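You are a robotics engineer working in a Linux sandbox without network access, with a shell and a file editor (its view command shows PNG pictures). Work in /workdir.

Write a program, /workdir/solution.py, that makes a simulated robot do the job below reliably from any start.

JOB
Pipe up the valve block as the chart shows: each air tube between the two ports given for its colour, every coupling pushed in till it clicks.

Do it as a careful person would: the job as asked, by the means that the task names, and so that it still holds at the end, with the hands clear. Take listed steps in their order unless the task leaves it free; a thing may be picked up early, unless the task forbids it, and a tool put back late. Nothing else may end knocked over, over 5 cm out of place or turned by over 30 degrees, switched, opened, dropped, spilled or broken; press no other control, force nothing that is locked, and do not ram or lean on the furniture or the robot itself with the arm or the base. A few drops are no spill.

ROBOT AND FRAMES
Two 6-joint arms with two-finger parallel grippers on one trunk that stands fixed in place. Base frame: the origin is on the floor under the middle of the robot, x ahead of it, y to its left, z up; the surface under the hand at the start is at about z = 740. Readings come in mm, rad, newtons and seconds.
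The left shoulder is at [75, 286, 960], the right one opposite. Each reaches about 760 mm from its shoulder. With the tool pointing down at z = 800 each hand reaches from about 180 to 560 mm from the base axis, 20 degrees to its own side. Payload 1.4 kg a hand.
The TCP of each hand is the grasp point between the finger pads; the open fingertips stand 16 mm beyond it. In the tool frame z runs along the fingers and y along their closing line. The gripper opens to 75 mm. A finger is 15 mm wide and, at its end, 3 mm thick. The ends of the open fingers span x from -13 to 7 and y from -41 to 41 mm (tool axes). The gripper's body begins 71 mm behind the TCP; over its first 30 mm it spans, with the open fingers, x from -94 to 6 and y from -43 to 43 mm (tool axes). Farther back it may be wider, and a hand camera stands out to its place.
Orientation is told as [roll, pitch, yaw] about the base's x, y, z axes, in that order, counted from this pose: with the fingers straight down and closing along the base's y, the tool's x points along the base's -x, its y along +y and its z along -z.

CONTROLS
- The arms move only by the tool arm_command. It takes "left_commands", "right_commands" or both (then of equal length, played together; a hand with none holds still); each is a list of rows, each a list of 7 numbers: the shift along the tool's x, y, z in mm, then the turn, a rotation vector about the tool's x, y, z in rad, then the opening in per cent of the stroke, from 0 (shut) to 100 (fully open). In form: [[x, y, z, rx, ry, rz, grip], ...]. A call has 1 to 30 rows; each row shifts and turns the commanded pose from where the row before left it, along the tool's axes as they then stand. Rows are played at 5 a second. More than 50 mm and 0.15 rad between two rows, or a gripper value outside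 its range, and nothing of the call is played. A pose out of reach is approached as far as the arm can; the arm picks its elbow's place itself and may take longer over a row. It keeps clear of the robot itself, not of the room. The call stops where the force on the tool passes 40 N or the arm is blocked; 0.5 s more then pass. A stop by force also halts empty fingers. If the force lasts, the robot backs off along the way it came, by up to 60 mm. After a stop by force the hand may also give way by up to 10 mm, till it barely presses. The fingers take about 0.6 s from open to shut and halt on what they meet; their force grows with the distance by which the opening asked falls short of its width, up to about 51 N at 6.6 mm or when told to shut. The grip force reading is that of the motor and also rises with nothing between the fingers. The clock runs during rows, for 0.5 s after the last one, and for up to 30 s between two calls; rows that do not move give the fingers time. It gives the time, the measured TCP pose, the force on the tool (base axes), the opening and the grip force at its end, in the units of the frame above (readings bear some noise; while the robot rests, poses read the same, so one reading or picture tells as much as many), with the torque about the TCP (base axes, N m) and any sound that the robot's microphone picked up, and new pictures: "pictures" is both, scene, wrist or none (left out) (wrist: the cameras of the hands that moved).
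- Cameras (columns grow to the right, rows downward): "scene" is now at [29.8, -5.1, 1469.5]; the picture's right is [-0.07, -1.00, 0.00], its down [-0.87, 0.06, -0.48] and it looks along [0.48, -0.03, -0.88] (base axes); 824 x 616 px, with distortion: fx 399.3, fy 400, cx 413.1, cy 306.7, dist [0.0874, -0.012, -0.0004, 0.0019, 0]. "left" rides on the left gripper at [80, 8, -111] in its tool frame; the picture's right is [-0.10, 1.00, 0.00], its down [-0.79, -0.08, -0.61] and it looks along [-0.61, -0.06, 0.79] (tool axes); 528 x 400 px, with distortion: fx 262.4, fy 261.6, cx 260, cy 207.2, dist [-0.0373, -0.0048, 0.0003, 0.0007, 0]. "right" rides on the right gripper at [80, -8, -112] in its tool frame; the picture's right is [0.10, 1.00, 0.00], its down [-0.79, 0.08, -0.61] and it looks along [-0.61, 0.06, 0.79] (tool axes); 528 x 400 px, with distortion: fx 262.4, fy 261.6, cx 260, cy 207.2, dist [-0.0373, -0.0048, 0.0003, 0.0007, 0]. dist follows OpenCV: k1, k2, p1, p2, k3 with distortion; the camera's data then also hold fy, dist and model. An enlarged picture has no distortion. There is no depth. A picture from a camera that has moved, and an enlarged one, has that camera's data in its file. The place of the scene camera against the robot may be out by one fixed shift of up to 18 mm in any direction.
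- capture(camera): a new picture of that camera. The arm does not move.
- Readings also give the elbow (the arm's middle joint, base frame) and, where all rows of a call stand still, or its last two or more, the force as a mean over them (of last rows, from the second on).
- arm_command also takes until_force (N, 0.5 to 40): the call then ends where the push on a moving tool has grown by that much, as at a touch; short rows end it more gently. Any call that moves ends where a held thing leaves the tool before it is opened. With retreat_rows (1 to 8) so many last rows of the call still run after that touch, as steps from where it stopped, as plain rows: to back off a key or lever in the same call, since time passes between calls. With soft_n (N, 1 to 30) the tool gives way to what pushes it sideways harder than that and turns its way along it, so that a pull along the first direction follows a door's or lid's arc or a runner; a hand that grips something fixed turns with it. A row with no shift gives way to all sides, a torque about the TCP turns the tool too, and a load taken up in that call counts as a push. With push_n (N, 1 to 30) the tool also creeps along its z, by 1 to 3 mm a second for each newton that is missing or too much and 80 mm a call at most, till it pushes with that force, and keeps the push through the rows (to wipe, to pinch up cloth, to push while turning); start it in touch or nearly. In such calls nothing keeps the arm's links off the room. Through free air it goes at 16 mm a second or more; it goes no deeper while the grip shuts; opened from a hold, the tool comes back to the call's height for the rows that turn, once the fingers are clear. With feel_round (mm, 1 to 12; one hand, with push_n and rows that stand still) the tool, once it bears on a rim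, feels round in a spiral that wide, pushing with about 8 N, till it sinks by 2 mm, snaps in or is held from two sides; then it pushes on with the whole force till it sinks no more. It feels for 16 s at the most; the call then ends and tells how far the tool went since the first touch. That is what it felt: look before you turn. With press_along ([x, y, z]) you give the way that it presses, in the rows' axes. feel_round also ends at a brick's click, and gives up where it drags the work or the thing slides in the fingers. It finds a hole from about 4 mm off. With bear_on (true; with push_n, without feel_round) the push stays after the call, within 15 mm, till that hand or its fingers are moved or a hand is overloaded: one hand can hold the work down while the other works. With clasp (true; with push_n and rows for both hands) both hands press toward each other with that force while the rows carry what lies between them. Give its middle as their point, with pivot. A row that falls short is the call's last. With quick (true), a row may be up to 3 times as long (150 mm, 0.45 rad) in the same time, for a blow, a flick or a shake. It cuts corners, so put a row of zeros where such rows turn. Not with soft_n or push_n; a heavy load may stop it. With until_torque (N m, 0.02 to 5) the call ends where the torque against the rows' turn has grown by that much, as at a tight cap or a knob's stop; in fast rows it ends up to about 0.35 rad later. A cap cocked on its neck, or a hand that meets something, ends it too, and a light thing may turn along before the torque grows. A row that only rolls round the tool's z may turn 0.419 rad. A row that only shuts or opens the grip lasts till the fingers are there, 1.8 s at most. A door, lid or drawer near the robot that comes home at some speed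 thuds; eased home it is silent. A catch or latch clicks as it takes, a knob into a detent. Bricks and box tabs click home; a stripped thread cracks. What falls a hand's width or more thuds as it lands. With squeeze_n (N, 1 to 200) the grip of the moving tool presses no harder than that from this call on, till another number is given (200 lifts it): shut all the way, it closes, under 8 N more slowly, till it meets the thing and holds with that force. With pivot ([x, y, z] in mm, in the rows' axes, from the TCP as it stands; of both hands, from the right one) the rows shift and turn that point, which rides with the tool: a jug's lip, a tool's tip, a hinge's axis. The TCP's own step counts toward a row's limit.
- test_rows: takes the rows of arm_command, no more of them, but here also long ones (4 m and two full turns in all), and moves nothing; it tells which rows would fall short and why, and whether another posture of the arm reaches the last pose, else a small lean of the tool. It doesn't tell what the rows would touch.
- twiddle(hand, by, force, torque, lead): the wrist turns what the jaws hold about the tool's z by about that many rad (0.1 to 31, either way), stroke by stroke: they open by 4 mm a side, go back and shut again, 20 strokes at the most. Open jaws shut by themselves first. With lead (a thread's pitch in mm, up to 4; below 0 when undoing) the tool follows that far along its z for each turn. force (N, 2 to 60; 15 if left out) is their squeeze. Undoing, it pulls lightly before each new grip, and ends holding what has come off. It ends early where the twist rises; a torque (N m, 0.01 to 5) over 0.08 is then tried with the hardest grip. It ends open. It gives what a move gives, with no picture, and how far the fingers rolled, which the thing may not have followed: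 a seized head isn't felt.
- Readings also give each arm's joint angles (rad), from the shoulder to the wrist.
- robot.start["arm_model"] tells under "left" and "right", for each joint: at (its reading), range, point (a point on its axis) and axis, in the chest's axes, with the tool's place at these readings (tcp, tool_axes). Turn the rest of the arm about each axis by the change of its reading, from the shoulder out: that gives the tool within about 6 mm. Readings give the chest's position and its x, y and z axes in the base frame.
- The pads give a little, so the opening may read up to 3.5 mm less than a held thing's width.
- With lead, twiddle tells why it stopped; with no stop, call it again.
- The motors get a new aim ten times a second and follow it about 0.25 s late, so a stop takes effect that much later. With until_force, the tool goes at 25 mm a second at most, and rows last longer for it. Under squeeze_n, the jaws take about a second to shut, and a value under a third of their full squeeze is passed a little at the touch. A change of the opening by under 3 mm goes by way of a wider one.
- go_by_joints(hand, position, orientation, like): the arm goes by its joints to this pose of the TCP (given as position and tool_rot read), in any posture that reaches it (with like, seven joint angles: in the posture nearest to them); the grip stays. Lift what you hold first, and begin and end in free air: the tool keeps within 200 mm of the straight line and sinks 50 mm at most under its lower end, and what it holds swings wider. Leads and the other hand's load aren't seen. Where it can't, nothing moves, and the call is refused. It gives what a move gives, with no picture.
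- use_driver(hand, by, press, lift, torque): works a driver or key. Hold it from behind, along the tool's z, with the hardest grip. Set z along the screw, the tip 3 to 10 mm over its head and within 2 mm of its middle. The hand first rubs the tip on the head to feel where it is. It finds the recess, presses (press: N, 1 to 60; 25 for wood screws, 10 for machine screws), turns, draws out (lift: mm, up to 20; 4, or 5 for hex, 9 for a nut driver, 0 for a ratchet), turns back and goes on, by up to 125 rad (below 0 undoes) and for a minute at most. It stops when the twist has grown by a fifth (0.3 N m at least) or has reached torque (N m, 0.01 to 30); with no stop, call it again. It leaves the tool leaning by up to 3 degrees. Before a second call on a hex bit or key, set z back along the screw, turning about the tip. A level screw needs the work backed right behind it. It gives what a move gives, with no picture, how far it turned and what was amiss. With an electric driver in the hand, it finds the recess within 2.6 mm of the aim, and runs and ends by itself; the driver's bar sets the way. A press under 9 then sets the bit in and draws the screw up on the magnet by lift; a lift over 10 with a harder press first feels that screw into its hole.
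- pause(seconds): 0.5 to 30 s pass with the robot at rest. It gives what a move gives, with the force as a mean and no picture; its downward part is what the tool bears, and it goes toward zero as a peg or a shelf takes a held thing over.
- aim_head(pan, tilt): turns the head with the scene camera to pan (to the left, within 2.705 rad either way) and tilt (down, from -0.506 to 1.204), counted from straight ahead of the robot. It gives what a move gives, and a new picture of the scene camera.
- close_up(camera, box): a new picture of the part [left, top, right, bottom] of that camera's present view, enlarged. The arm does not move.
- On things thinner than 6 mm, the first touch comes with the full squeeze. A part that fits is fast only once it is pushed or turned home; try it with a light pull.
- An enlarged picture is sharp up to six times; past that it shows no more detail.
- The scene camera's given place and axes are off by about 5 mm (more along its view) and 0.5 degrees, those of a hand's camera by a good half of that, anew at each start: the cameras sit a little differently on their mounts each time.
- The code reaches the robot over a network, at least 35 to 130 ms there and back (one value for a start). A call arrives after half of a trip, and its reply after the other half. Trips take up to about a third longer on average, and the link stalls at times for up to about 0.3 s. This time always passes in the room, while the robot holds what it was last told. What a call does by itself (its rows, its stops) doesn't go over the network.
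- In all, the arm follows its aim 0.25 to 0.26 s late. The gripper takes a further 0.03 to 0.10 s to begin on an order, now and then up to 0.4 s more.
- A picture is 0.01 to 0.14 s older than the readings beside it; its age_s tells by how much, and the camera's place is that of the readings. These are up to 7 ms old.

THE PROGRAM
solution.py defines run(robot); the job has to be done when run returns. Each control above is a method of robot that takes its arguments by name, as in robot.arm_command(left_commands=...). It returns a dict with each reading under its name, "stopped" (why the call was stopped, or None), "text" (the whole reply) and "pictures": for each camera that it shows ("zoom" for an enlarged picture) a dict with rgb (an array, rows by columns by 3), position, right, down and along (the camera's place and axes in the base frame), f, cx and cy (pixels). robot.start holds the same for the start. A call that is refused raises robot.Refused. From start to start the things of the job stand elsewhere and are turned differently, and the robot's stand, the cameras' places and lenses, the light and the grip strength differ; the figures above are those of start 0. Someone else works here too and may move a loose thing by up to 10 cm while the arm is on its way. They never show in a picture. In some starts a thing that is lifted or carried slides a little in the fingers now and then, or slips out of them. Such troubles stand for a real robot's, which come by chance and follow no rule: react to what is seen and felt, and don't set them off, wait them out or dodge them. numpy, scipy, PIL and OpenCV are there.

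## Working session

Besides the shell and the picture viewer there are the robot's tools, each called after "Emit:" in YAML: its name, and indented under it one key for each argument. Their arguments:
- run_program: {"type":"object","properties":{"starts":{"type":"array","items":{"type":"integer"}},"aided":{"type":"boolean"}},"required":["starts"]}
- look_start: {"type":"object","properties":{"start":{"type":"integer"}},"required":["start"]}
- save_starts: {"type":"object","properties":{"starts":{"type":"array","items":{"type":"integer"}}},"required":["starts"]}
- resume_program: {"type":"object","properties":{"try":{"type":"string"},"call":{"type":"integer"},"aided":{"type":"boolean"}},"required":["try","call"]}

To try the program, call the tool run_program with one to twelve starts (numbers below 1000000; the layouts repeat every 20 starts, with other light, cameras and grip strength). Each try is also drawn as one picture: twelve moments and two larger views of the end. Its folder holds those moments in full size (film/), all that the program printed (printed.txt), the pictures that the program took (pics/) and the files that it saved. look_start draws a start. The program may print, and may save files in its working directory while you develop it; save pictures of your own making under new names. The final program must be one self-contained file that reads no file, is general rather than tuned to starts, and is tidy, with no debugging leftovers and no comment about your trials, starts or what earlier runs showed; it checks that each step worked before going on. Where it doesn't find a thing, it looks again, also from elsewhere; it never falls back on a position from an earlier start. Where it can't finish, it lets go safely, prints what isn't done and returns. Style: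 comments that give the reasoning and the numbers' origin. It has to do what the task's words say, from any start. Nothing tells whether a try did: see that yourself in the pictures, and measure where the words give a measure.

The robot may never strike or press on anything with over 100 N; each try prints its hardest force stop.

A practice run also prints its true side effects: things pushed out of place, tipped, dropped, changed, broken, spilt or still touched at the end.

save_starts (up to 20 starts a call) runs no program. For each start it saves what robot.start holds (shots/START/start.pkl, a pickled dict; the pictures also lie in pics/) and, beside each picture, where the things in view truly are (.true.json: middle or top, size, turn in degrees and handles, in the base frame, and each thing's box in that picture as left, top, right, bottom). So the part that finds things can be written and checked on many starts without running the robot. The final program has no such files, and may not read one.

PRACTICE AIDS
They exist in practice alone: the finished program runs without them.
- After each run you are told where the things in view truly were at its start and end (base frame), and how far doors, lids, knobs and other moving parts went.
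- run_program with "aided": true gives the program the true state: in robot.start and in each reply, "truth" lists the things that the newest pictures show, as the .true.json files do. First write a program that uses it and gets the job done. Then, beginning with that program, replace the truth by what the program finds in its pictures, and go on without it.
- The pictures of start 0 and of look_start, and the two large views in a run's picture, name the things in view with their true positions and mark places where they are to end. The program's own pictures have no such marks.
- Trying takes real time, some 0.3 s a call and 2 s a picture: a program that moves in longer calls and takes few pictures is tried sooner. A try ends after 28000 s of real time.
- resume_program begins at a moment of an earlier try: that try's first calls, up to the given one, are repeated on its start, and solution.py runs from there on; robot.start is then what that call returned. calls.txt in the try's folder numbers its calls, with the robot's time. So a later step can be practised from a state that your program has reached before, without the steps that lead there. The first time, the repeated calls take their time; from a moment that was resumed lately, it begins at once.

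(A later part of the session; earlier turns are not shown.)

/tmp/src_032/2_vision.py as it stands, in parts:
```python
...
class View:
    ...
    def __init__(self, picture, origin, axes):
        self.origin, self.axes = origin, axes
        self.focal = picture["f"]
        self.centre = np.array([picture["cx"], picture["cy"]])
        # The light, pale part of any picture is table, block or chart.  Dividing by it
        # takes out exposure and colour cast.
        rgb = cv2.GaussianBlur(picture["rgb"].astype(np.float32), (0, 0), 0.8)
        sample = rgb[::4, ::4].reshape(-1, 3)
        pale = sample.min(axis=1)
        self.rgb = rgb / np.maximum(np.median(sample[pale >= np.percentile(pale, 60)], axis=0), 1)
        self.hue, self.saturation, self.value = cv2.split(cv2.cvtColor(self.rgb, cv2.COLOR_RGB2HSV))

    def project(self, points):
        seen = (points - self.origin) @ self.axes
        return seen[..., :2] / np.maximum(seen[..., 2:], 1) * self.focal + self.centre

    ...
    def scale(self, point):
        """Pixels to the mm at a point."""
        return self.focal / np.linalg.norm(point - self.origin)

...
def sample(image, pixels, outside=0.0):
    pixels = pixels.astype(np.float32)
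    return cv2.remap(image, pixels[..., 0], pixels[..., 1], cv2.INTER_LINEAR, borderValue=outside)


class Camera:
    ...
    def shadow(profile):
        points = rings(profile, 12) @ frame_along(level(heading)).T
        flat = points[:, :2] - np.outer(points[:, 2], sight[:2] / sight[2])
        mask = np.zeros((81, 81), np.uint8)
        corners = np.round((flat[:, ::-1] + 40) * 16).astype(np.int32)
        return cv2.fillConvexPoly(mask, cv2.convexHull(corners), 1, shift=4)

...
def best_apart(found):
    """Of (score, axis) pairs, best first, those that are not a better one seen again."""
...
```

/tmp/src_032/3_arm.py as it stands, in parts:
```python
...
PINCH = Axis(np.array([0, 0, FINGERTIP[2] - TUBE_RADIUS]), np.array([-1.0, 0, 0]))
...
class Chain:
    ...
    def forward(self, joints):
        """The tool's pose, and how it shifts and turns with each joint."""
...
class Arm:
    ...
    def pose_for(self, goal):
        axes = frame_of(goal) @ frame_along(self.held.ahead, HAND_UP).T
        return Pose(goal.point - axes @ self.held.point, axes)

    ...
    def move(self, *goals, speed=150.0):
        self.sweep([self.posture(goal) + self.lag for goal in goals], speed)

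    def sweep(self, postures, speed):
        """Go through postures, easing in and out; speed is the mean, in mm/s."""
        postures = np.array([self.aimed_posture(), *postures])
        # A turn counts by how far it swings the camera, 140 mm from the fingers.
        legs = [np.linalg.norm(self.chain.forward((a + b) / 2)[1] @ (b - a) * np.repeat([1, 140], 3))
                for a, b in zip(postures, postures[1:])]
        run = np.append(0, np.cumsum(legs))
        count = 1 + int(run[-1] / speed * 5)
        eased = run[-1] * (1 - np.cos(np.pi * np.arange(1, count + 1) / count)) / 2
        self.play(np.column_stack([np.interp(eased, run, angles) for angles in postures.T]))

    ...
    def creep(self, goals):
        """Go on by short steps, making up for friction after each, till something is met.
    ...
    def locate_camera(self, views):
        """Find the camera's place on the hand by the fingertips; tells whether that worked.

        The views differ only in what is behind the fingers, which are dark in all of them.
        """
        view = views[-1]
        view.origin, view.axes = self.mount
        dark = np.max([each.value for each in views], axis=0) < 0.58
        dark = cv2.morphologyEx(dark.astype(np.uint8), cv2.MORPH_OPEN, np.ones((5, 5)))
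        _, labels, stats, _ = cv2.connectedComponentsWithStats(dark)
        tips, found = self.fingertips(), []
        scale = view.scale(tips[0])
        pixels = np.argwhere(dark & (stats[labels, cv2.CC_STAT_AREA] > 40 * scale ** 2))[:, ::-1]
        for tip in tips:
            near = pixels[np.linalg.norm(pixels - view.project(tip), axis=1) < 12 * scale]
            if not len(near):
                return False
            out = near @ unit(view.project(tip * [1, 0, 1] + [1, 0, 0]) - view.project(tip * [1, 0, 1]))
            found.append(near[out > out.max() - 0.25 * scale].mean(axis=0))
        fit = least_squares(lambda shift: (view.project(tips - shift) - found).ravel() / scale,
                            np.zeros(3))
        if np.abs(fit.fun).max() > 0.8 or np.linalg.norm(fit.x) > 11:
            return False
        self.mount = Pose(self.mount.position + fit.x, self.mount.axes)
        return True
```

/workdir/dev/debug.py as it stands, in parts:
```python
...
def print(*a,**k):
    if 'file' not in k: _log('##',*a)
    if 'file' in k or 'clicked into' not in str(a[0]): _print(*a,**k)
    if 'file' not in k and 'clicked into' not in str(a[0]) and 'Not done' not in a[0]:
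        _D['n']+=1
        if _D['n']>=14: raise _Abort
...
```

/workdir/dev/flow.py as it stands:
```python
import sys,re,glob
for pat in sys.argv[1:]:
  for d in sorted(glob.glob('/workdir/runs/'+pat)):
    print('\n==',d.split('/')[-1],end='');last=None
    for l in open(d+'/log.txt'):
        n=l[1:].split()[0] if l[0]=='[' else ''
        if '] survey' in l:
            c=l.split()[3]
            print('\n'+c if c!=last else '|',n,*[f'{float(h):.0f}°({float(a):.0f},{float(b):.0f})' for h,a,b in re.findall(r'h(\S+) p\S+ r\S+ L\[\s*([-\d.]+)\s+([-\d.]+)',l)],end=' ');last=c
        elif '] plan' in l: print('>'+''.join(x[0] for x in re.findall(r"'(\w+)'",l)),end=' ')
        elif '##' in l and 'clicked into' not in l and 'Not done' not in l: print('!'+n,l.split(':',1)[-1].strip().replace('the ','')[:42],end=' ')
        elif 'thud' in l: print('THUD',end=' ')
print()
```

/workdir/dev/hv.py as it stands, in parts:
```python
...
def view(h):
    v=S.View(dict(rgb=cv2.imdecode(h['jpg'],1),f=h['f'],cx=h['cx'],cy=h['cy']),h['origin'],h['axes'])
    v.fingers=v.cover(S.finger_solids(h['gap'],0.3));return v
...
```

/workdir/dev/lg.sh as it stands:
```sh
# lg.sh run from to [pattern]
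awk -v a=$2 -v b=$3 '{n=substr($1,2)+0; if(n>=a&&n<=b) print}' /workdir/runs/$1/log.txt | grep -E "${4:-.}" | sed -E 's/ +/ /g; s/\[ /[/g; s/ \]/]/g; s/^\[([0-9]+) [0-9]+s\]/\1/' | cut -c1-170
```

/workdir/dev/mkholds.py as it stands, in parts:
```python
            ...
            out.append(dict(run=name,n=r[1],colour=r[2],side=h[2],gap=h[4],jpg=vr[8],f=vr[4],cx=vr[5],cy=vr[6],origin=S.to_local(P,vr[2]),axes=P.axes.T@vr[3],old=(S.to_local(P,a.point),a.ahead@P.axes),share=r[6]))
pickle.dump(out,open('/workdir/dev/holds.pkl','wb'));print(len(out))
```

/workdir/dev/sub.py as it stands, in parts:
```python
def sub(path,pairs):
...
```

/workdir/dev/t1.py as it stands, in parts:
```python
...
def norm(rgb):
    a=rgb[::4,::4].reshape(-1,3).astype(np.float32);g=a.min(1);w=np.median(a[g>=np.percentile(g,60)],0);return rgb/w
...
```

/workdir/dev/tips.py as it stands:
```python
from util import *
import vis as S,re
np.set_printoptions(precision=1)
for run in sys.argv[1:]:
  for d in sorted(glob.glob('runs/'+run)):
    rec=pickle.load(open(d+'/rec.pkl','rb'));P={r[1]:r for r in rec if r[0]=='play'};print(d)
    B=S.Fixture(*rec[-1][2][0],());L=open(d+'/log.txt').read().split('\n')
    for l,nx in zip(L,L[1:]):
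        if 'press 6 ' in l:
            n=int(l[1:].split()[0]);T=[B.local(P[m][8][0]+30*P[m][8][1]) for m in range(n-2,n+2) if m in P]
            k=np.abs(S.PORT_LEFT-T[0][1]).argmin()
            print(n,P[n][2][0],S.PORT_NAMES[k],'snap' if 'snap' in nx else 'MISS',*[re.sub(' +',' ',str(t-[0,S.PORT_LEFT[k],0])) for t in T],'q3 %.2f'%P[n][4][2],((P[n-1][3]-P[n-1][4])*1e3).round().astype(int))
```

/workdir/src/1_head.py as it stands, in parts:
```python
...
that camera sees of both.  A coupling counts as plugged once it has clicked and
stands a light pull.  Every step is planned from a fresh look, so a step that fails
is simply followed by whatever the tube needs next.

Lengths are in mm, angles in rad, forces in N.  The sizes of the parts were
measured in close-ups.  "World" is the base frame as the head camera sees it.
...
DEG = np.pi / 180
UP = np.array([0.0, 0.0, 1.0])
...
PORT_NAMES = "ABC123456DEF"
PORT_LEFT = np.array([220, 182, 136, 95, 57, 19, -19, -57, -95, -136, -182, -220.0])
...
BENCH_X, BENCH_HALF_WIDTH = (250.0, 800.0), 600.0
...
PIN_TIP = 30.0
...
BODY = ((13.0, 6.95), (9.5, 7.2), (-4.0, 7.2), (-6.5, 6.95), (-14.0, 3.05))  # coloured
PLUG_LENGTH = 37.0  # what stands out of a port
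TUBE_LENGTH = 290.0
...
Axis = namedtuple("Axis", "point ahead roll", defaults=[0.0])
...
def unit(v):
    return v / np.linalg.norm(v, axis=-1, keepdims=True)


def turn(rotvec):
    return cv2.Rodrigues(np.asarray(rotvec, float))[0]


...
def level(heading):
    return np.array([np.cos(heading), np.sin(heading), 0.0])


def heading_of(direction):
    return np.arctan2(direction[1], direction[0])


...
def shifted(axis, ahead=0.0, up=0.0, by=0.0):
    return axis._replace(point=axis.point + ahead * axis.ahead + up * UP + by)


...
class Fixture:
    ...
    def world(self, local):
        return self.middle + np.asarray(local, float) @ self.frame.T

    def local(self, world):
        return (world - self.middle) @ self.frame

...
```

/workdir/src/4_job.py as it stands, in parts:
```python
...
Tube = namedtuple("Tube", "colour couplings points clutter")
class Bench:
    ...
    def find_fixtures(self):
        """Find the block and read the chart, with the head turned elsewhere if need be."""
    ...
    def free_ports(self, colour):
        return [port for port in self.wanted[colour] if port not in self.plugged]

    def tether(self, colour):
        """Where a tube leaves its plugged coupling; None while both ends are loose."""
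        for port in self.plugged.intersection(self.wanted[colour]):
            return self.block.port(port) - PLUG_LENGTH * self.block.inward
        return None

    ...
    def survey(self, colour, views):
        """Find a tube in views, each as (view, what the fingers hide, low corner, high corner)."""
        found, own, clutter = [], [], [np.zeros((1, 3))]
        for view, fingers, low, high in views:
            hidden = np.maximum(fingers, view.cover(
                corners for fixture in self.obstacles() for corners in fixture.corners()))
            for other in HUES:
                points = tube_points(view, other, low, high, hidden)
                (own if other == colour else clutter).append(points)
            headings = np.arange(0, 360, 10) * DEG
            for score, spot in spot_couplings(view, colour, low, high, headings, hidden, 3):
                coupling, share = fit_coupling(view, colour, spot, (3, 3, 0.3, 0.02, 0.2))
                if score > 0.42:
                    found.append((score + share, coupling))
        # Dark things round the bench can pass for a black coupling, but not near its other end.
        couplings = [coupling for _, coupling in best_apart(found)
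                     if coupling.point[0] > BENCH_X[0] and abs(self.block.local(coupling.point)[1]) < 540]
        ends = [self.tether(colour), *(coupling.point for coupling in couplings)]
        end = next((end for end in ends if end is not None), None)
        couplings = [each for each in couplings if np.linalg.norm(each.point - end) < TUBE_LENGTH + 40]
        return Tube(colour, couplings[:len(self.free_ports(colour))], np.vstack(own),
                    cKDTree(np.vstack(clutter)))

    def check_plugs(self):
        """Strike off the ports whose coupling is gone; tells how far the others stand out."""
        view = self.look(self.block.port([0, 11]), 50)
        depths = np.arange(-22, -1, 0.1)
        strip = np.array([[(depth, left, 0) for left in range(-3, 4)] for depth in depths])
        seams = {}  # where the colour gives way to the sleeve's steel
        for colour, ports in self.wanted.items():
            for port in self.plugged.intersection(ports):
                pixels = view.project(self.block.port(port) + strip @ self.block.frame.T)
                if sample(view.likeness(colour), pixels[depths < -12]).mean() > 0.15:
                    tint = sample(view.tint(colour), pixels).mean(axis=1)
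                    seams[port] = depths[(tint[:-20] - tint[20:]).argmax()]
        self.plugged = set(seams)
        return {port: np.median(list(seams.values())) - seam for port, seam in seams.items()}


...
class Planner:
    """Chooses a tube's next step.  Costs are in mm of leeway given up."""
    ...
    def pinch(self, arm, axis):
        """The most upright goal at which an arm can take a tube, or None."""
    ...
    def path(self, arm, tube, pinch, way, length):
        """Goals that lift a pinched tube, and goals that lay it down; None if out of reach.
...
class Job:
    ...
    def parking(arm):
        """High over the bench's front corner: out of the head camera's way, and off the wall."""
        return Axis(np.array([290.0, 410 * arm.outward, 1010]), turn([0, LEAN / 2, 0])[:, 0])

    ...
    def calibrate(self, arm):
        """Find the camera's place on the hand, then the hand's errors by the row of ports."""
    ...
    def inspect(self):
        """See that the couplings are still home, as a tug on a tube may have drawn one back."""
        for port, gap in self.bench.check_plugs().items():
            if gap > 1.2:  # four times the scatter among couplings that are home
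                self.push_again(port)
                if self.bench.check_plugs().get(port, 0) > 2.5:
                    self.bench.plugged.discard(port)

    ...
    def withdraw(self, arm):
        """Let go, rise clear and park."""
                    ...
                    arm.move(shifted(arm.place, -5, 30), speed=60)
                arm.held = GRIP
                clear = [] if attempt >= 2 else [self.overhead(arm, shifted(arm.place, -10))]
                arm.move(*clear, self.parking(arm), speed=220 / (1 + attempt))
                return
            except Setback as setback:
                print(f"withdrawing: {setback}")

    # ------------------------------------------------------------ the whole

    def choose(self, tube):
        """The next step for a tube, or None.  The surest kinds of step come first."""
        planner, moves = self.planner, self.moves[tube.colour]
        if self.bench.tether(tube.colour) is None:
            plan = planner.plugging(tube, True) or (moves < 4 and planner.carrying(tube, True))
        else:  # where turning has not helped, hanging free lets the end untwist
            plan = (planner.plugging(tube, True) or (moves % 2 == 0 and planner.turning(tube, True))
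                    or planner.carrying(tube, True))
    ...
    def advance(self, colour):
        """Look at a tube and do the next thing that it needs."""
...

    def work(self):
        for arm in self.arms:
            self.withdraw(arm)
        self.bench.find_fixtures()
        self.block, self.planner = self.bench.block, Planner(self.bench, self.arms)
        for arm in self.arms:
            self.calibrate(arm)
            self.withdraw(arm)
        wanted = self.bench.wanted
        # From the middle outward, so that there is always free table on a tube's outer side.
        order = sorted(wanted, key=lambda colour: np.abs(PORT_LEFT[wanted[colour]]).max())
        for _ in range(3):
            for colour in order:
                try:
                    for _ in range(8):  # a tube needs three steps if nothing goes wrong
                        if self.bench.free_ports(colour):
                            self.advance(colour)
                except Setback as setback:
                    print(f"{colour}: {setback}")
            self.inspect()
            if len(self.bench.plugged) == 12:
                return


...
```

```bash
cd /workdir; python dev/flow.py '038*'; sh dev/lg.sh 038_start13 0 110 'press|HEARD|##|opening'| cut -c1-110; cd dev; python ov.py c2 w600 038_start13 2 32 68 101
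```

```text
== 038_start13
black 6 68°(-93,178) >Cl | 36 99°(-109,235) >PrA 
25 opening 8.0 9.5 3.4 [377.3 78.6 739.6] h64.4 p-0.2 r1
27 opening 0.0 3.8 6.1 [378.7 77.6 739.2] h64.2 p-0.5 r1
28 opening 0.0 3.5 9.5 [378.7 77.6 739.1] h64.1 p-0.5 r1
32 opening 26.0 26.5 0.0 [386. 196.9 768.7] h65.4 p-0.3 r-0
50 opening 0.0 12.4 51.5 [385.5 195.4 748.8] h94.3 p-7.0 r-0
71 press 6 tip [7.4 -1.8 0.1] h0.4 p0.4 r7 F [-9.7, -4.6, 0.0] 12.4
72 HEARD snap STOP None
72 press 22 tip [11.2 0.4 0.4] h0.9 p-0.7 r6 F [3.7, 5.8, -0.4] 12.4
73 press -6 tip [5.5 4.5 -1.6] h1.6 p-0.8 r7 F [4.8, 1.2, 0.8] 12.4
74 press -3 tip [10.1 0.5 -0.8] h0.9 p-0.6 r6 F [-3.4, -5.5, 0.0] 12.4
74 ## black: clicked into port A
75 opening 26.0 26.2 0.0 [480. 172.2 781.2] h0.7 p-0.4 r7
83 opening 0.0 12.4 51.6 [477.8 -29.8 779.7] h0.3 p-0.0 r-0
85 press 6 tip [11.2 1. 1.9] h0.9 p0.9 r-1 F [-3.1, -1.3, -1.4] 12.4
86 press 22 tip [8.5 -1.5 0.4] h0.3 p0.1 r-0 F [0.1, 0.8, 1.7] 12.4
87 opening 26.0 26.5 0.0 [478.1 -30.7 779.6] h0.1 p-0.1 r-0
94 opening 0.0 12.4 51.6 [481.7 -230.9 781.] h0.5 p0.1 r0
96 press 6 tip [10.4 -0.1 -0.8] h0.6 p1.3 r1 F [-2.3, 0.3, -4.0] 12.4
97 press 22 tip [9.1 -0. -2.4] h0.8 p0.3 r0 F [-1.1, 0.1, -0.6] 12.4
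98 opening 26.0 26.2 0.0 [482. -231.1 778.5] h0.7 p0.2 r0
```

View /tmp/a.png

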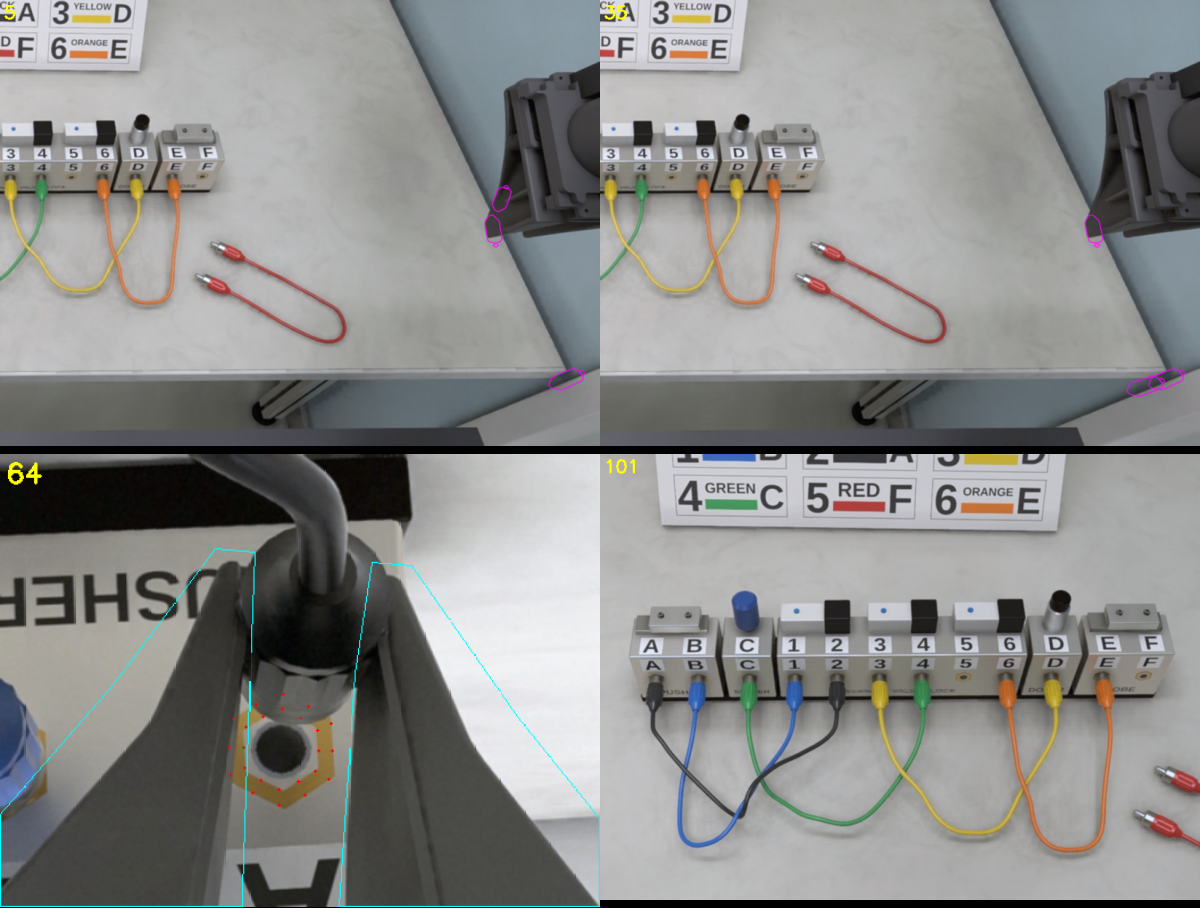

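```bash
cd /workdir; grep -nE '^.{101,}$' src/*.py
```

```text
src/2_vision.py:429:    beside = shadow(((19, 12), (-24, 12))) & ~shadow([(ahead, radius + 1) for ahead, radius in BODY])
src/3_arm.py:268:        legs = [np.linalg.norm(self.chain.forward((a + b) / 2)[1] @ (b - a) * np.repeat([1, 140], 3))
src/3_arm.py:373:            out = near @ unit(view.project(tip * [1, 0, 1] + [1, 0, 0]) - view.project(tip * [1, 0, 1]))
src/4_job.py:99:                     if coupling.point[0] > BENCH_X[0] and abs(self.block.local(coupling.point)[1]) < 540]
src/4_job.py:102:        couplings = [each for each in couplings if np.linalg.norm(each.point - end) < TUBE_LENGTH + 40]
src/4_job.py:184:                arm.held = Axis(PINCH.point, level(heading_of(pinch.ahead)) @ arm.pose_for(pinch).axes)
src/4_job.py:197:        """A free place in front of a tube's ports for its loose ends, or the middle between them."""
src/4_job.py:226:        cost += 200 * (aside * (PORT_LEFT[self.bench.wanted[tube.colour]] - PORT_LEFT[port]).sum() < 0)
src/4_job.py:311:        chord = np.mean([shifted(end, PIN_TIP).point for end in tube.couplings], axis=0) - pinch.point
src/4_job.py:377:            arm.move(parking._replace(point=parking.point + step * np.array([10, -45 * arm.outward, 0])))
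src/4_job.py:384:        for left, heading in ((10, 0), (170, -25), (40, 20), (-20, 0), (110, 0), (30, 0), (120, -15)):
src/4_job.py:386:            arm.move(Axis(self.block.world((-105, left, 125)), turn(heading * UP) @ self.block.inward))
src/4_job.py:572:            arm.creep([shifted(mouth, -15, -2), *(shifted(mouth, ahead) for ahead in (-10, -6, -3, 0, 3))])
```

```bash
cd /workdir; cat > /tmp/e.py <<'E'
import sys; sys.path.insert(0,'/workdir/dev')
from sub import sub
sub('/workdir/src/2_vision.py',[
('''    beside = shadow(((19, 12), (-24, 12))) & ~shadow([(ahead, radius + 1) for ahead, radius in BODY])
    beside &= ~shadow(((-14, 3), (-30, 5)))
''','''    beside = shadow(((19, 12), (-24, 12))) & ~shadow(((-14, 3), (-30, 5)))
    beside &= ~shadow([(ahead, radius + 1) for ahead, radius in BODY])
'''),
('''        sample = rgb[::4, ::4].reshape(-1, 3)
        pale = sample.min(axis=1)
        self.rgb = rgb / np.maximum(np.median(sample[pale >= np.percentile(pale, 60)], axis=0), 1)
''','''        some = rgb[::4, ::4].reshape(-1, 3)
        pale = some.min(axis=1)
        self.rgb = rgb / np.maximum(np.median(some[pale >= np.percentile(pale, 60)], axis=0), 1)
'''),
])
sub('/workdir/src/3_arm.py',[
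('''        # A turn counts by how far it swings the camera, 140 mm from the fingers.
        legs = [np.linalg.norm(self.chain.forward((a + b) / 2)[1] @ (b - a) * np.repeat([1, 140], 3))
''','''        levers = np.repeat([1, 140], 3)  # a turn counts by how far it swings the camera
        legs = [np.linalg.norm(self.chain.forward((a + b) / 2)[1] @ (b - a) * levers)
'''),
('''            out = near @ unit(view.project(tip * [1, 0, 1] + [1, 0, 0]) - view.project(tip * [1, 0, 1]))
''','''            out = near @ outward
'''),
('''        scale = view.scale(tips[0])
''','''        scale, middle = view.scale(tips[0]), tips.mean(axis=0)
        outward = unit(view.project(middle + [1, 0, 0]) - view.project(middle))
'''),
])
sub('/workdir/src/4_job.py',[
(('''        # Dark things round the bench can pass''','''    def check_plugs'''),
'''        couplings = self.loose_ends(colour, [coupling for _, coupling in best_apart(found)])
        return Tube(colour, couplings, np.vstack(own), cKDTree(np.vstack(clutter)))

    def loose_ends(self, colour, candidates):
        """The first candidates that can be a tube's ends: on the bench and within its length.

        Dark things round the bench can pass for a black coupling.
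        """
        ends, anchor = [], self.tether(colour)
        for end in candidates:
            aside = abs(self.block.local(end.point)[1])
            if end.point[0] > BENCH_X[0] and aside < BENCH_HALF_WIDTH - 60:
                anchor = end.point if anchor is None else anchor
                if np.linalg.norm(end.point - anchor) < TUBE_LENGTH + PLUG_LENGTH:
                    ends.append(end)
        return ends[:len(self.free_ports(colour))]

'''),
('''                arm.held = Axis(PINCH.point, level(heading_of(pinch.ahead)) @ arm.pose_for(pinch).axes)
                return Axis(pinch.point, level(heading_of(pinch.ahead)))
''','''                ahead = level(heading_of(pinch.ahead))
                arm.held = Axis(PINCH.point, ahead @ arm.pose_for(pinch).axes)
                return Axis(pinch.point, ahead)
'''),
('''"""A free place in front of a tube's ports for its loose ends, or the middle between them."""''',
 '''"""The middle of a free place for a tube's loose ends, in front of their ports."""'''),
('''        cost += 200 * (aside * (PORT_LEFT[self.bench.wanted[tube.colour]] - PORT_LEFT[port]).sum() < 0)
''','''        to_own_port = (PORT_LEFT[self.bench.wanted[tube.colour]] - PORT_LEFT[port]).sum()
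        cost += 200 * (aside * to_own_port < 0)
'''),
('''        chord = np.mean([shifted(end, PIN_TIP).point for end in tube.couplings], axis=0) - pinch.point
''','''        tips = np.mean([shifted(end, PIN_TIP).point for end in tube.couplings], axis=0)
        chord = tips - pinch.point
'''),
('''            arm.move(parking._replace(point=parking.point + step * np.array([10, -45 * arm.outward, 0])))
''','''            arm.move(shifted(parking, by=step * np.array([10, -45 * arm.outward, 0])))
'''),
('''        for left, heading in ((10, 0), (170, -25), (40, 20), (-20, 0), (110, 0), (30, 0), (120, -15)):
            left, heading = left * arm.outward, heading * arm.outward * DEG
            arm.move(Axis(self.block.world((-105, left, 125)), turn(heading * UP) @ self.block.inward))
''','''        # Three unlike postures tell the joints' errors apart; the other stands are spare.
        stands = (10, 0), (170, -25), (40, 20), (-20, 0), (110, 0), (30, 0), (120, -15)
        for left, heading in np.array(stands) * [1, DEG] * arm.outward:
            ahead = turn(heading * UP) @ self.block.inward
            arm.move(Axis(self.block.world((-105, left, 125)), ahead))
'''),
('''            arm.creep([shifted(mouth, -15, -2), *(shifted(mouth, ahead) for ahead in (-10, -6, -3, 0, 3))])
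''','''            steps = (-15, -2), (-10, 0), (-6, 0), (-3, 0), (0, 0), (3, 0)
            arm.creep([shifted(mouth, ahead, up) for ahead, up in steps])
'''),
(('''    def work(self):''',None),
'''    def pipe_up(self, colour):
        try:
            for _ in range(8):  # a tube needs three steps if nothing goes wrong
                if self.bench.free_ports(colour):
                    self.advance(colour)
        except Setback as setback:
            print(f"{colour}: {setback}")
            self.clear_hands()

    def work(self):
        self.clear_hands()
        self.bench.find_fixtures()
        self.block, self.planner = self.bench.block, Planner(self.bench, self.arms)
        for arm in self.arms:
            self.calibrate(arm)
            self.withdraw(arm)
        wanted = self.bench.wanted
        # From the middle outward, so that there is always free table on a tube's outer side.
        order = sorted(wanted, key=lambda colour: np.abs(PORT_LEFT[wanted[colour]]).max())
        for _ in range(3):  # a tube that was given up may come free once the others are in
            for colour in order:
                self.pipe_up(colour)
            self.inspect()
            if len(self.bench.plugged) == len(PORT_NAMES):
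                return


def run(robot):
    job = Job(robot)
    try:
        job.work()
    except (Setback, robot.Refused) as reason:
        print(f"Not done: {reason}.")
        job.clear_hands()
    for colour in job.bench.wanted:
        for port in job.bench.free_ports(colour):
            print(f"Not done: the {colour} tube is not home in port {PORT_NAMES[port]}.")
'''),
('''    # ------------------------------------------------------------ the whole
''','''    def clear_hands(self):
        for arm in self.arms:
            self.withdraw(arm)

    # ------------------------------------------------------------ the whole
'''),
])
sub('/workdir/src/1_head.py',[
('''stands a light pull.  Every step is planned from a fresh look, so a step that fails
is simply followed by whatever the tube needs next.
''','''stands a light pull.  Every step is planned from a fresh look, so a step that fails
is simply followed by whatever the tube needs next.  A last look makes sure that
all twelve couplings are still home.
''')])
E
python /tmp/e.py; grep -nE '^.{101,}$' src/*.py; sh dev/build.sh
```

```text
(no output)
```

Emit:
run_program:
  starts: [16,17,19,38,41,50]

```text
start 16: the program ran to its end; ended at 817 s after 697 calls; force stops 0; side effects: none; picture: runs/039_start16/film.png
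truly, at the start (base frame, mm): blue air tube middle [382.0, 248.0, 743.0]; blue coupling middle [351.0, 159.0, 747.0], turned 176.0 degrees; blue coupling middle [400.0, 156.0, 747.0], turned 176.0 degrees; black air tube middle [472.0, 315.0, 743.0]; black coupling middle [494.0, 224.0, 747.0], turned -151.0 degrees; black coupling middle [537.0, 248.0, 747.0], turned -151.0 degrees; yellow air tube middle [422.0, -291.0, 746.0]; yellow coupling middle [368.0, -218.0, 747.0], turned 27.0 degrees; yellow coupling middle [412.0, -195.0, 747.0], turned 27.0 degrees; green air tube middle [305.0, 366.0, 743.0]; green coupling middle [288.0, 274.0, 747.0], turned -175.0 degrees; green coupling middle [338.0, 278.0, 747.0], turned -175.0 degrees; red air tube middle [395.0, -406.0, 743.0]; red coupling middle [364.0, -317.0, 747.0], turned 4.0 degrees; red coupling middle [414.0, -313.0, 747.0], turned 4.0 degrees; orange air tube middle [679.0, -401.0, 743.0]
truly, at the end (base frame, mm): blue air tube middle [385.0, 92.0, 767.0]; blue coupling middle [473.0, 49.0, 782.0], turned -90.0 degrees; blue coupling middle [473.0, 136.0, 782.0], turned -90.0 degrees; black air tube middle [393.0, 91.0, 767.0]; black coupling middle [473.0, 11.0, 782.0], turned -90.0 degrees; black coupling middle [473.0, 174.0, 782.0], turned -90.0 degrees; yellow air tube middle [391.0, -100.0, 766.0]; yellow coupling middle [472.0, -27.0, 782.0], turned -90.0 degrees; yellow coupling middle [473.0, -182.0, 782.0], turned -90.0 degrees; green air tube middle [392.0, 13.0, 764.0]; green coupling middle [473.0, -65.0, 782.0], turned -90.0 degrees; green coupling middle [473.0, 90.0, 782.0], turned -90.0 degrees; red air tube middle [392.0, -184.0, 766.0]; red coupling middle [473.0, -103.0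, 782.0], turned -90.0 degrees; red coupling middle [472.0, -266.0, 781.0], turned -90.0 degrees; orange air tube middle [384.0, -184.0, 768.0]
plugged 12 cpu 63

start 17: the program ran to its end; ended at 786 s after 661 calls; force stops 0; side effects: none; picture: runs/039_start17/film.png
truly, at the start (base frame, mm): blue air tube middle [485.0, 377.0, 745.0]; blue coupling middle [478.0, 285.0, 747.0], turned -171.0 degrees; blue coupling middle [526.0, 290.0, 747.0], turned -166.0 degrees; black air tube middle [647.0, 403.0, 743.0]; black coupling middle [596.0, 324.0, 747.0], turned 163.0 degrees; black coupling middle [644.0, 309.0, 747.0], turned 163.0 degrees; yellow air tube middle [451.0, -285.0, 743.0]; yellow coupling middle [426.0, -190.0, 747.0], turned -21.0 degrees; yellow coupling middle [472.0, -208.0, 747.0], turned -21.0 degrees; green air tube middle [426.0, 369.0, 743.0]; green coupling middle [378.0, 289.0, 747.0], turned 165.0 degrees; green coupling middle [422.0, 277.0, 747.0], turned 163.0 degrees; red air tube middle [421.0, -396.0, 743.0]; red coupling middle [382.0, -311.0, 747.0], turned 10.0 degrees; red coupling middle [431.0, -302.0, 747.0], turned 10.0 degrees; orange air tube middle [583.0, -426.0, 743.0]
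truly, at the end (base frame, mm): blue air tube middle [435.0, 137.0, 774.0]; blue coupling middle [523.0, 99.0, 782.0], turned -90.0 degrees; blue coupling middle [523.0, 186.0, 782.0], turned -90.0 degrees; black air tube middle [443.0, 142.0, 767.0]; black coupling middle [523.0, 61.0, 782.0], turned -90.0 degrees; black coupling middle [523.0, 224.0, 782.0], turned -90.0 degrees; yellow air tube middle [444.0, -64.0, 765.0]; yellow coupling middle [523.0, 23.0, 782.0], turned -90.0 degrees; yellow coupling middle [523.0, -132.0, 782.0], turned -90.0 degrees; green air tube middle [442.0, 61.0, 765.0]; green coupling middle [523.0, -15.0, 782.0], turned -90.0 degrees; green coupling middle [523.0, 140.0, 782.0], turned -90.0 degrees; red air tube middle [443.0, -135.0, 765.0]; red coupling middle [523.0, -53.0, 782.0], turned -90.0 degrees; red coupling middle [523.0, -216.0, 782.0], turned -90.0 degrees; orange air tube middle [435.0, -134.0, 765.0]
plugged 12 cpu 64

start 19: the program ran to its end; ended at 831 s after 691 calls; force stops 0; side effects: none; picture: runs/039_start19/film.png
truly, at the start (base frame, mm): blue air tube middle [437.0, 277.0, 743.0]; blue coupling middle [421.0, 180.0, 747.0], turned -160.0 degrees; blue coupling middle [467.0, 197.0, 747.0], turned -160.0 degrees; black air tube middle [546.0, 379.0, 743.0]; black coupling middle [515.0, 291.0, 747.0], turned 176.0 degrees; black coupling middle [564.0, 287.0, 747.0], turned 176.0 degrees; yellow air tube middle [456.0, -406.0, 743.0]; yellow coupling middle [419.0, -320.0, 747.0], turned 8.0 degrees; yellow coupling middle [468.0, -313.0, 747.0], turned 8.0 degrees; green air tube middle [392.0, 422.0, 743.0]; green coupling middle [364.0, 333.0, 747.0], turned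 179.0 degrees; green coupling middle [414.0, 331.0, 747.0], turned 179.0 degrees; red air tube middle [276.0, -359.0, 743.0]; red coupling middle [310.0, -271.0, 747.0], turned -36.0 degrees; red coupling middle [350.0, -301.0, 747.0], turned -36.0 degrees; orange air tube middle [727.0, -333.0, 743.0]
truly, at the end (base frame, mm): blue air tube middle [388.0, 159.0, 766.0]; blue coupling middle [473.0, 99.0, 782.0], turned -90.0 degrees; blue coupling middle [473.0, 186.0, 782.0], turned -90.0 degrees; black air tube middle [394.0, 141.0, 764.0]; black coupling middle [473.0, 61.0, 782.0], turned -90.0 degrees; black coupling middle [473.0, 224.0, 782.0], turned -91.0 degrees; yellow air tube middle [391.0, -53.0, 768.0]; yellow coupling middle [473.0, 23.0, 782.0], turned -90.0 degrees; yellow coupling middle [473.0, -132.0, 782.0], turned -90.0 degrees; green air tube middle [392.0, 62.0, 764.0]; green coupling middle [473.0, -15.0, 782.0], turned -90.0 degrees; green coupling middle [473.0, 140.0, 782.0], turned -90.0 degrees; red air tube middle [395.0, -140.0, 785.0]; red coupling middle [472.0, -216.0, 782.0], turned 90.0 degrees; red coupling middle [473.0, -53.0, 782.0], turned -90.0 degrees; orange air tube middle [384.0, -138.0, 774.0]
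red: the coupling is not where it was seen
plugged 12 cpu 70

start 38: the program ran to its end; ended at 829 s after 668 calls; force stops 0; side effects: none; picture: runs/039_start38/film.png
truly, at the start (base frame, mm): blue air tube middle [500.0, 235.0, 743.0]; blue coupling middle [425.0, 180.0, 747.0], turned 142.0 degrees; blue coupling middle [465.0, 149.0, 747.0], turned 142.0 degrees; black air tube middle [550.0, 365.0, 743.0]; black coupling middle [550.0, 271.0, 747.0], turned -164.0 degrees; black coupling middle [598.0, 285.0, 747.0], turned -164.0 degrees; yellow air tube middle [469.0, -450.0, 744.0]; yellow coupling middle [479.0, -361.0, 748.0], turned -26.0 degrees; yellow coupling middle [523.0, -369.0, 747.0], turned -18.0 degrees; green air tube middle [336.0, 335.0, 743.0]; green coupling middle [352.0, 242.0, 747.0], turned -154.0 degrees; green coupling middle [397.0, 264.0, 747.0], turned -154.0 degrees; red air tube middle [409.0, -399.0, 746.0]; red coupling middle [349.0, -325.0, 747.0], turned 26.0 degrees; red coupling middle [395.0, -307.0, 747.0], turned 27.0 degrees; orange air tube middle [592.0, -460.0, 743.0]
truly, at the end (base frame, mm): blue air tube middle [436.0, 93.0, 764.0]; blue coupling middle [523.0, 49.0, 782.0], turned -90.0 degrees; blue coupling middle [523.0, 136.0, 782.0], turned -90.0 degrees; black air tube middle [442.0, 91.0, 769.0]; black coupling middle [523.0, 11.0, 782.0], turned -90.0 degrees; black coupling middle [523.0, 174.0, 782.0], turned -90.0 degrees; yellow air tube middle [441.0, -103.0, 766.0]; yellow coupling middle [523.0, -27.0, 782.0], turned -90.0 degrees; yellow coupling middle [523.0, -182.0, 782.0], turned -90.0 degrees; green air tube middle [442.0, 12.0, 765.0]; green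 coupling middle [523.0, -65.0, 782.0], turned -90.0 degrees; green coupling middle [523.0, 90.0, 782.0], turned -89.0 degrees; red air tube middle [443.0, -184.0, 767.0]; red coupling middle [523.0, -103.0, 782.0], turned -90.0 degrees; red coupling middle [523.0, -266.0, 782.0], turned -90.0 degrees; orange air tube middle [435.0, -184.0, 767.0]
plugged 12 cpu 66

start 41: the program ran to its end; ended at 783 s after 658 calls; force stops 0; side effects: none; picture: runs/039_start41/film.png
truly, at the start (base frame, mm): blue air tube middle [449.0, 384.0, 743.0]; blue coupling middle [438.0, 290.0, 747.0], turned -172.0 degrees; blue coupling middle [487.0, 298.0, 747.0], turned -172.0 degrees; black air tube middle [625.0, 369.0, 743.0]; black coupling middle [625.0, 275.0, 747.0], turned -164.0 degrees; black coupling middle [673.0, 289.0, 747.0], turned -164.0 degrees; yellow air tube middle [461.0, -430.0, 743.0]; yellow coupling middle [431.0, -340.0, 747.0], turned 3.0 degrees; yellow coupling middle [481.0, -338.0, 747.0], turned 3.0 degrees; green air tube middle [382.0, 263.0, 743.0]; green coupling middle [374.0, 169.0, 747.0], turned -169.0 degrees; green coupling middle [423.0, 179.0, 747.0], turned -169.0 degrees; red air tube middle [324.0, -298.0, 743.0]; red coupling middle [323.0, -204.0, 747.0], turned -14.0 degrees; red coupling middle [372.0, -217.0, 747.0], turned -14.0 degrees; orange air tube middle [605.0, -384.0, 743.0]
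truly, at the end (base frame, mm): blue air tube middle [384.0, 142.0, 768.0]; blue coupling middle [473.0, 99.0, 782.0], turned -90.0 degrees; blue coupling middle [473.0, 186.0, 782.0], turned -90.0 degrees; black air tube middle [393.0, 141.0, 767.0]; black coupling middle [473.0, 61.0, 782.0], turned -90.0 degrees; black coupling middle [473.0, 224.0, 782.0], turned -91.0 degrees; yellow air tube middle [391.0, -54.0, 773.0]; yellow coupling middle [473.0, 23.0, 782.0], turned -89.0 degrees; yellow coupling middle [473.0, -132.0, 782.0], turned -90.0 degrees; green air tube middle [392.0, 61.0, 767.0]; green coupling middle [473.0, -15.0, 782.0], turned -90.0 degrees; green coupling middle [473.0, 140.0, 782.0], turned -90.0 degrees; red air tube middle [393.0, -135.0, 767.0]; red coupling middle [473.0, -53.0, 782.0], turned -90.0 degrees; red coupling middle [473.0, -216.0, 782.0], turned -89.0 degrees; orange air tube middle [384.0, -135.0, 768.0]
plugged 12 cpu 62

start 50: the program ran to its end; ended at 809 s after 667 calls; force stops 0; side effects: none; picture: runs/039_start50/film.png
truly, at the start (base frame, mm): blue air tube middle [479.0, 356.0, 744.0]; blue coupling middle [426.0, 282.0, 747.0], turned 156.0 degrees; blue coupling middle [471.0, 261.0, 747.0], turned 156.0 degrees; black air tube middle [590.0, 482.0, 743.0]; black coupling middle [527.0, 412.0, 747.0], turned 153.0 degrees; black coupling middle [572.0, 390.0, 747.0], turned 153.0 degrees; yellow air tube middle [481.0, -337.0, 743.0]; yellow coupling middle [428.0, -259.0, 747.0], turned 19.0 degrees; yellow coupling middle [476.0, -243.0, 747.0], turned 19.0 degrees; green air tube middle [413.0, 502.0, 743.0]; green coupling middle [403.0, 408.0, 747.0], turned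 -171.0 degrees; green coupling middle [452.0, 417.0, 747.0], turned -171.0 degrees; red air tube middle [327.0, -325.0, 743.0]; red coupling middle [337.0, -232.0, 747.0], turned -21.0 degrees; red coupling middle [384.0, -250.0, 747.0], turned -21.0 degrees; orange air tube middle [582.0, -338.0, 743.0]
truly, at the end (base frame, mm): blue air tube middle [386.0, 185.0, 766.0]; blue coupling middle [473.0, 149.0, 782.0], turned -90.0 degrees; blue coupling middle [473.0, 236.0, 782.0], turned -90.0 degrees; black air tube middle [392.0, 192.0, 769.0]; black coupling middle [473.0, 111.0, 782.0], turned -91.0 degrees; black coupling middle [473.0, 274.0, 782.0], turned -90.0 degrees; yellow air tube middle [390.0, -2.0, 771.0]; yellow coupling middle [473.0, 73.0, 782.0], turned -89.0 degrees; yellow coupling middle [473.0, -82.0, 782.0], turned -90.0 degrees; green air tube middle [392.0, 112.0, 766.0]; green coupling middle [473.0, 35.0, 782.0], turned -90.0 degrees; green coupling middle [473.0, 190.0, 782.0], turned -90.0 degrees; red air tube middle [392.0, -84.0, 770.0]; red coupling middle [473.0, -3.0, 782.0], turned -90.0 degrees; red coupling middle [473.0, -166.0, 782.0], turned -90.0 degrees; orange air tube middle [385.0, -86.0, 777.0]
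plugged 12 cpu 66
```

```bash
cd /workdir; python dev/flow.py '039*' | grep -E '==|!|>T|>C.*>C'; python dev/tips.py '039*' | grep MISS; grep -h check_plugs runs/039*/log.txt | cut -c1-120; grep -c 'HEARD snap' runs/039*/log.txt; grep -h HEARD runs/039*/log.txt | grep -v 'snap STOP None'; cd dev; python ov.py c3 w560 039_start16 999 039_start17 999 039_start19 999 039_start38 999 039_start41 999 039_start50 999
```

```text
== 039_start16
yellow 142 117°(-114,-179) 118°(-68,-159) >Cr | 173 57°(-126,-68) 57°(-82,-108) >Cr | 201 43°(-61,-117) 41°(-95,-73) >Pr3 | 238 -27°(-61,-98) >PrD 
== 039_start17
== 039_start19
orange 337 128°(217,-260) 127°(176,-290) >Cr | 372 -31°(-2,-305) 66°(-129,-126) >Cr | 404 37°(-100,-174) 50°(-76,-222) >Pr6 | 439 -23°(-78,-208) >PrE 
red 576 58°(-185,-279) 55°(-140,-311) >Cr | 608 23°(-60,-261) 22°(-74,-348) >Pr5 | 645 -57°(-45,-222) >PrF !650 coupling is not where it was seen | 654 -56°(-45,-222) >PrF 
== 039_start38
== 039_start41
== 039_start50
[697 817s] check_plugs lost set() [ 0.  -0.2 -0.1  0.1 -0.1  0.1 -0.2  0.   0.1  0.   0.1  0.6]
[661 786s] check_plugs lost set() [-0.1 -0.2 -0.3 -0.5 -0.1 -0.2  0.1  0.1  0.2  0.2  0.1  0.3]
[691 831s] check_plugs lost set() [ 0.3  0.1  0.3 -0.1  0.2 -0.2  0.1  0.2 -0.2 -0.2 -0.3 -0.3]
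[668 828s] check_plugs lost set() [ 0.3  0.1  0.   0.2  0.  -0.1 -0.3 -0.1  0.  -0.1  0.1  0.3]
[658 782s] check_plugs lost set() [ 0.4  0.3  0.2  0.1 -0.1 -0.2  0.1 -0.1 -0.2 -0.3  0.1 -0.1]
[667 808s] check_plugs lost set() [ 0.4  0.4  0.1  0.2  0.2 -0.2 -0.1  0.1 -0.3 -0.2 -0.2 -0.5]
runs/039_start16/log.txt:12
runs/039_start17/log.txt:12
runs/039_start19/log.txt:12
runs/039_start38/log.txt:12
runs/039_start41/log.txt:12
runs/039_start50/log.txt:12
```

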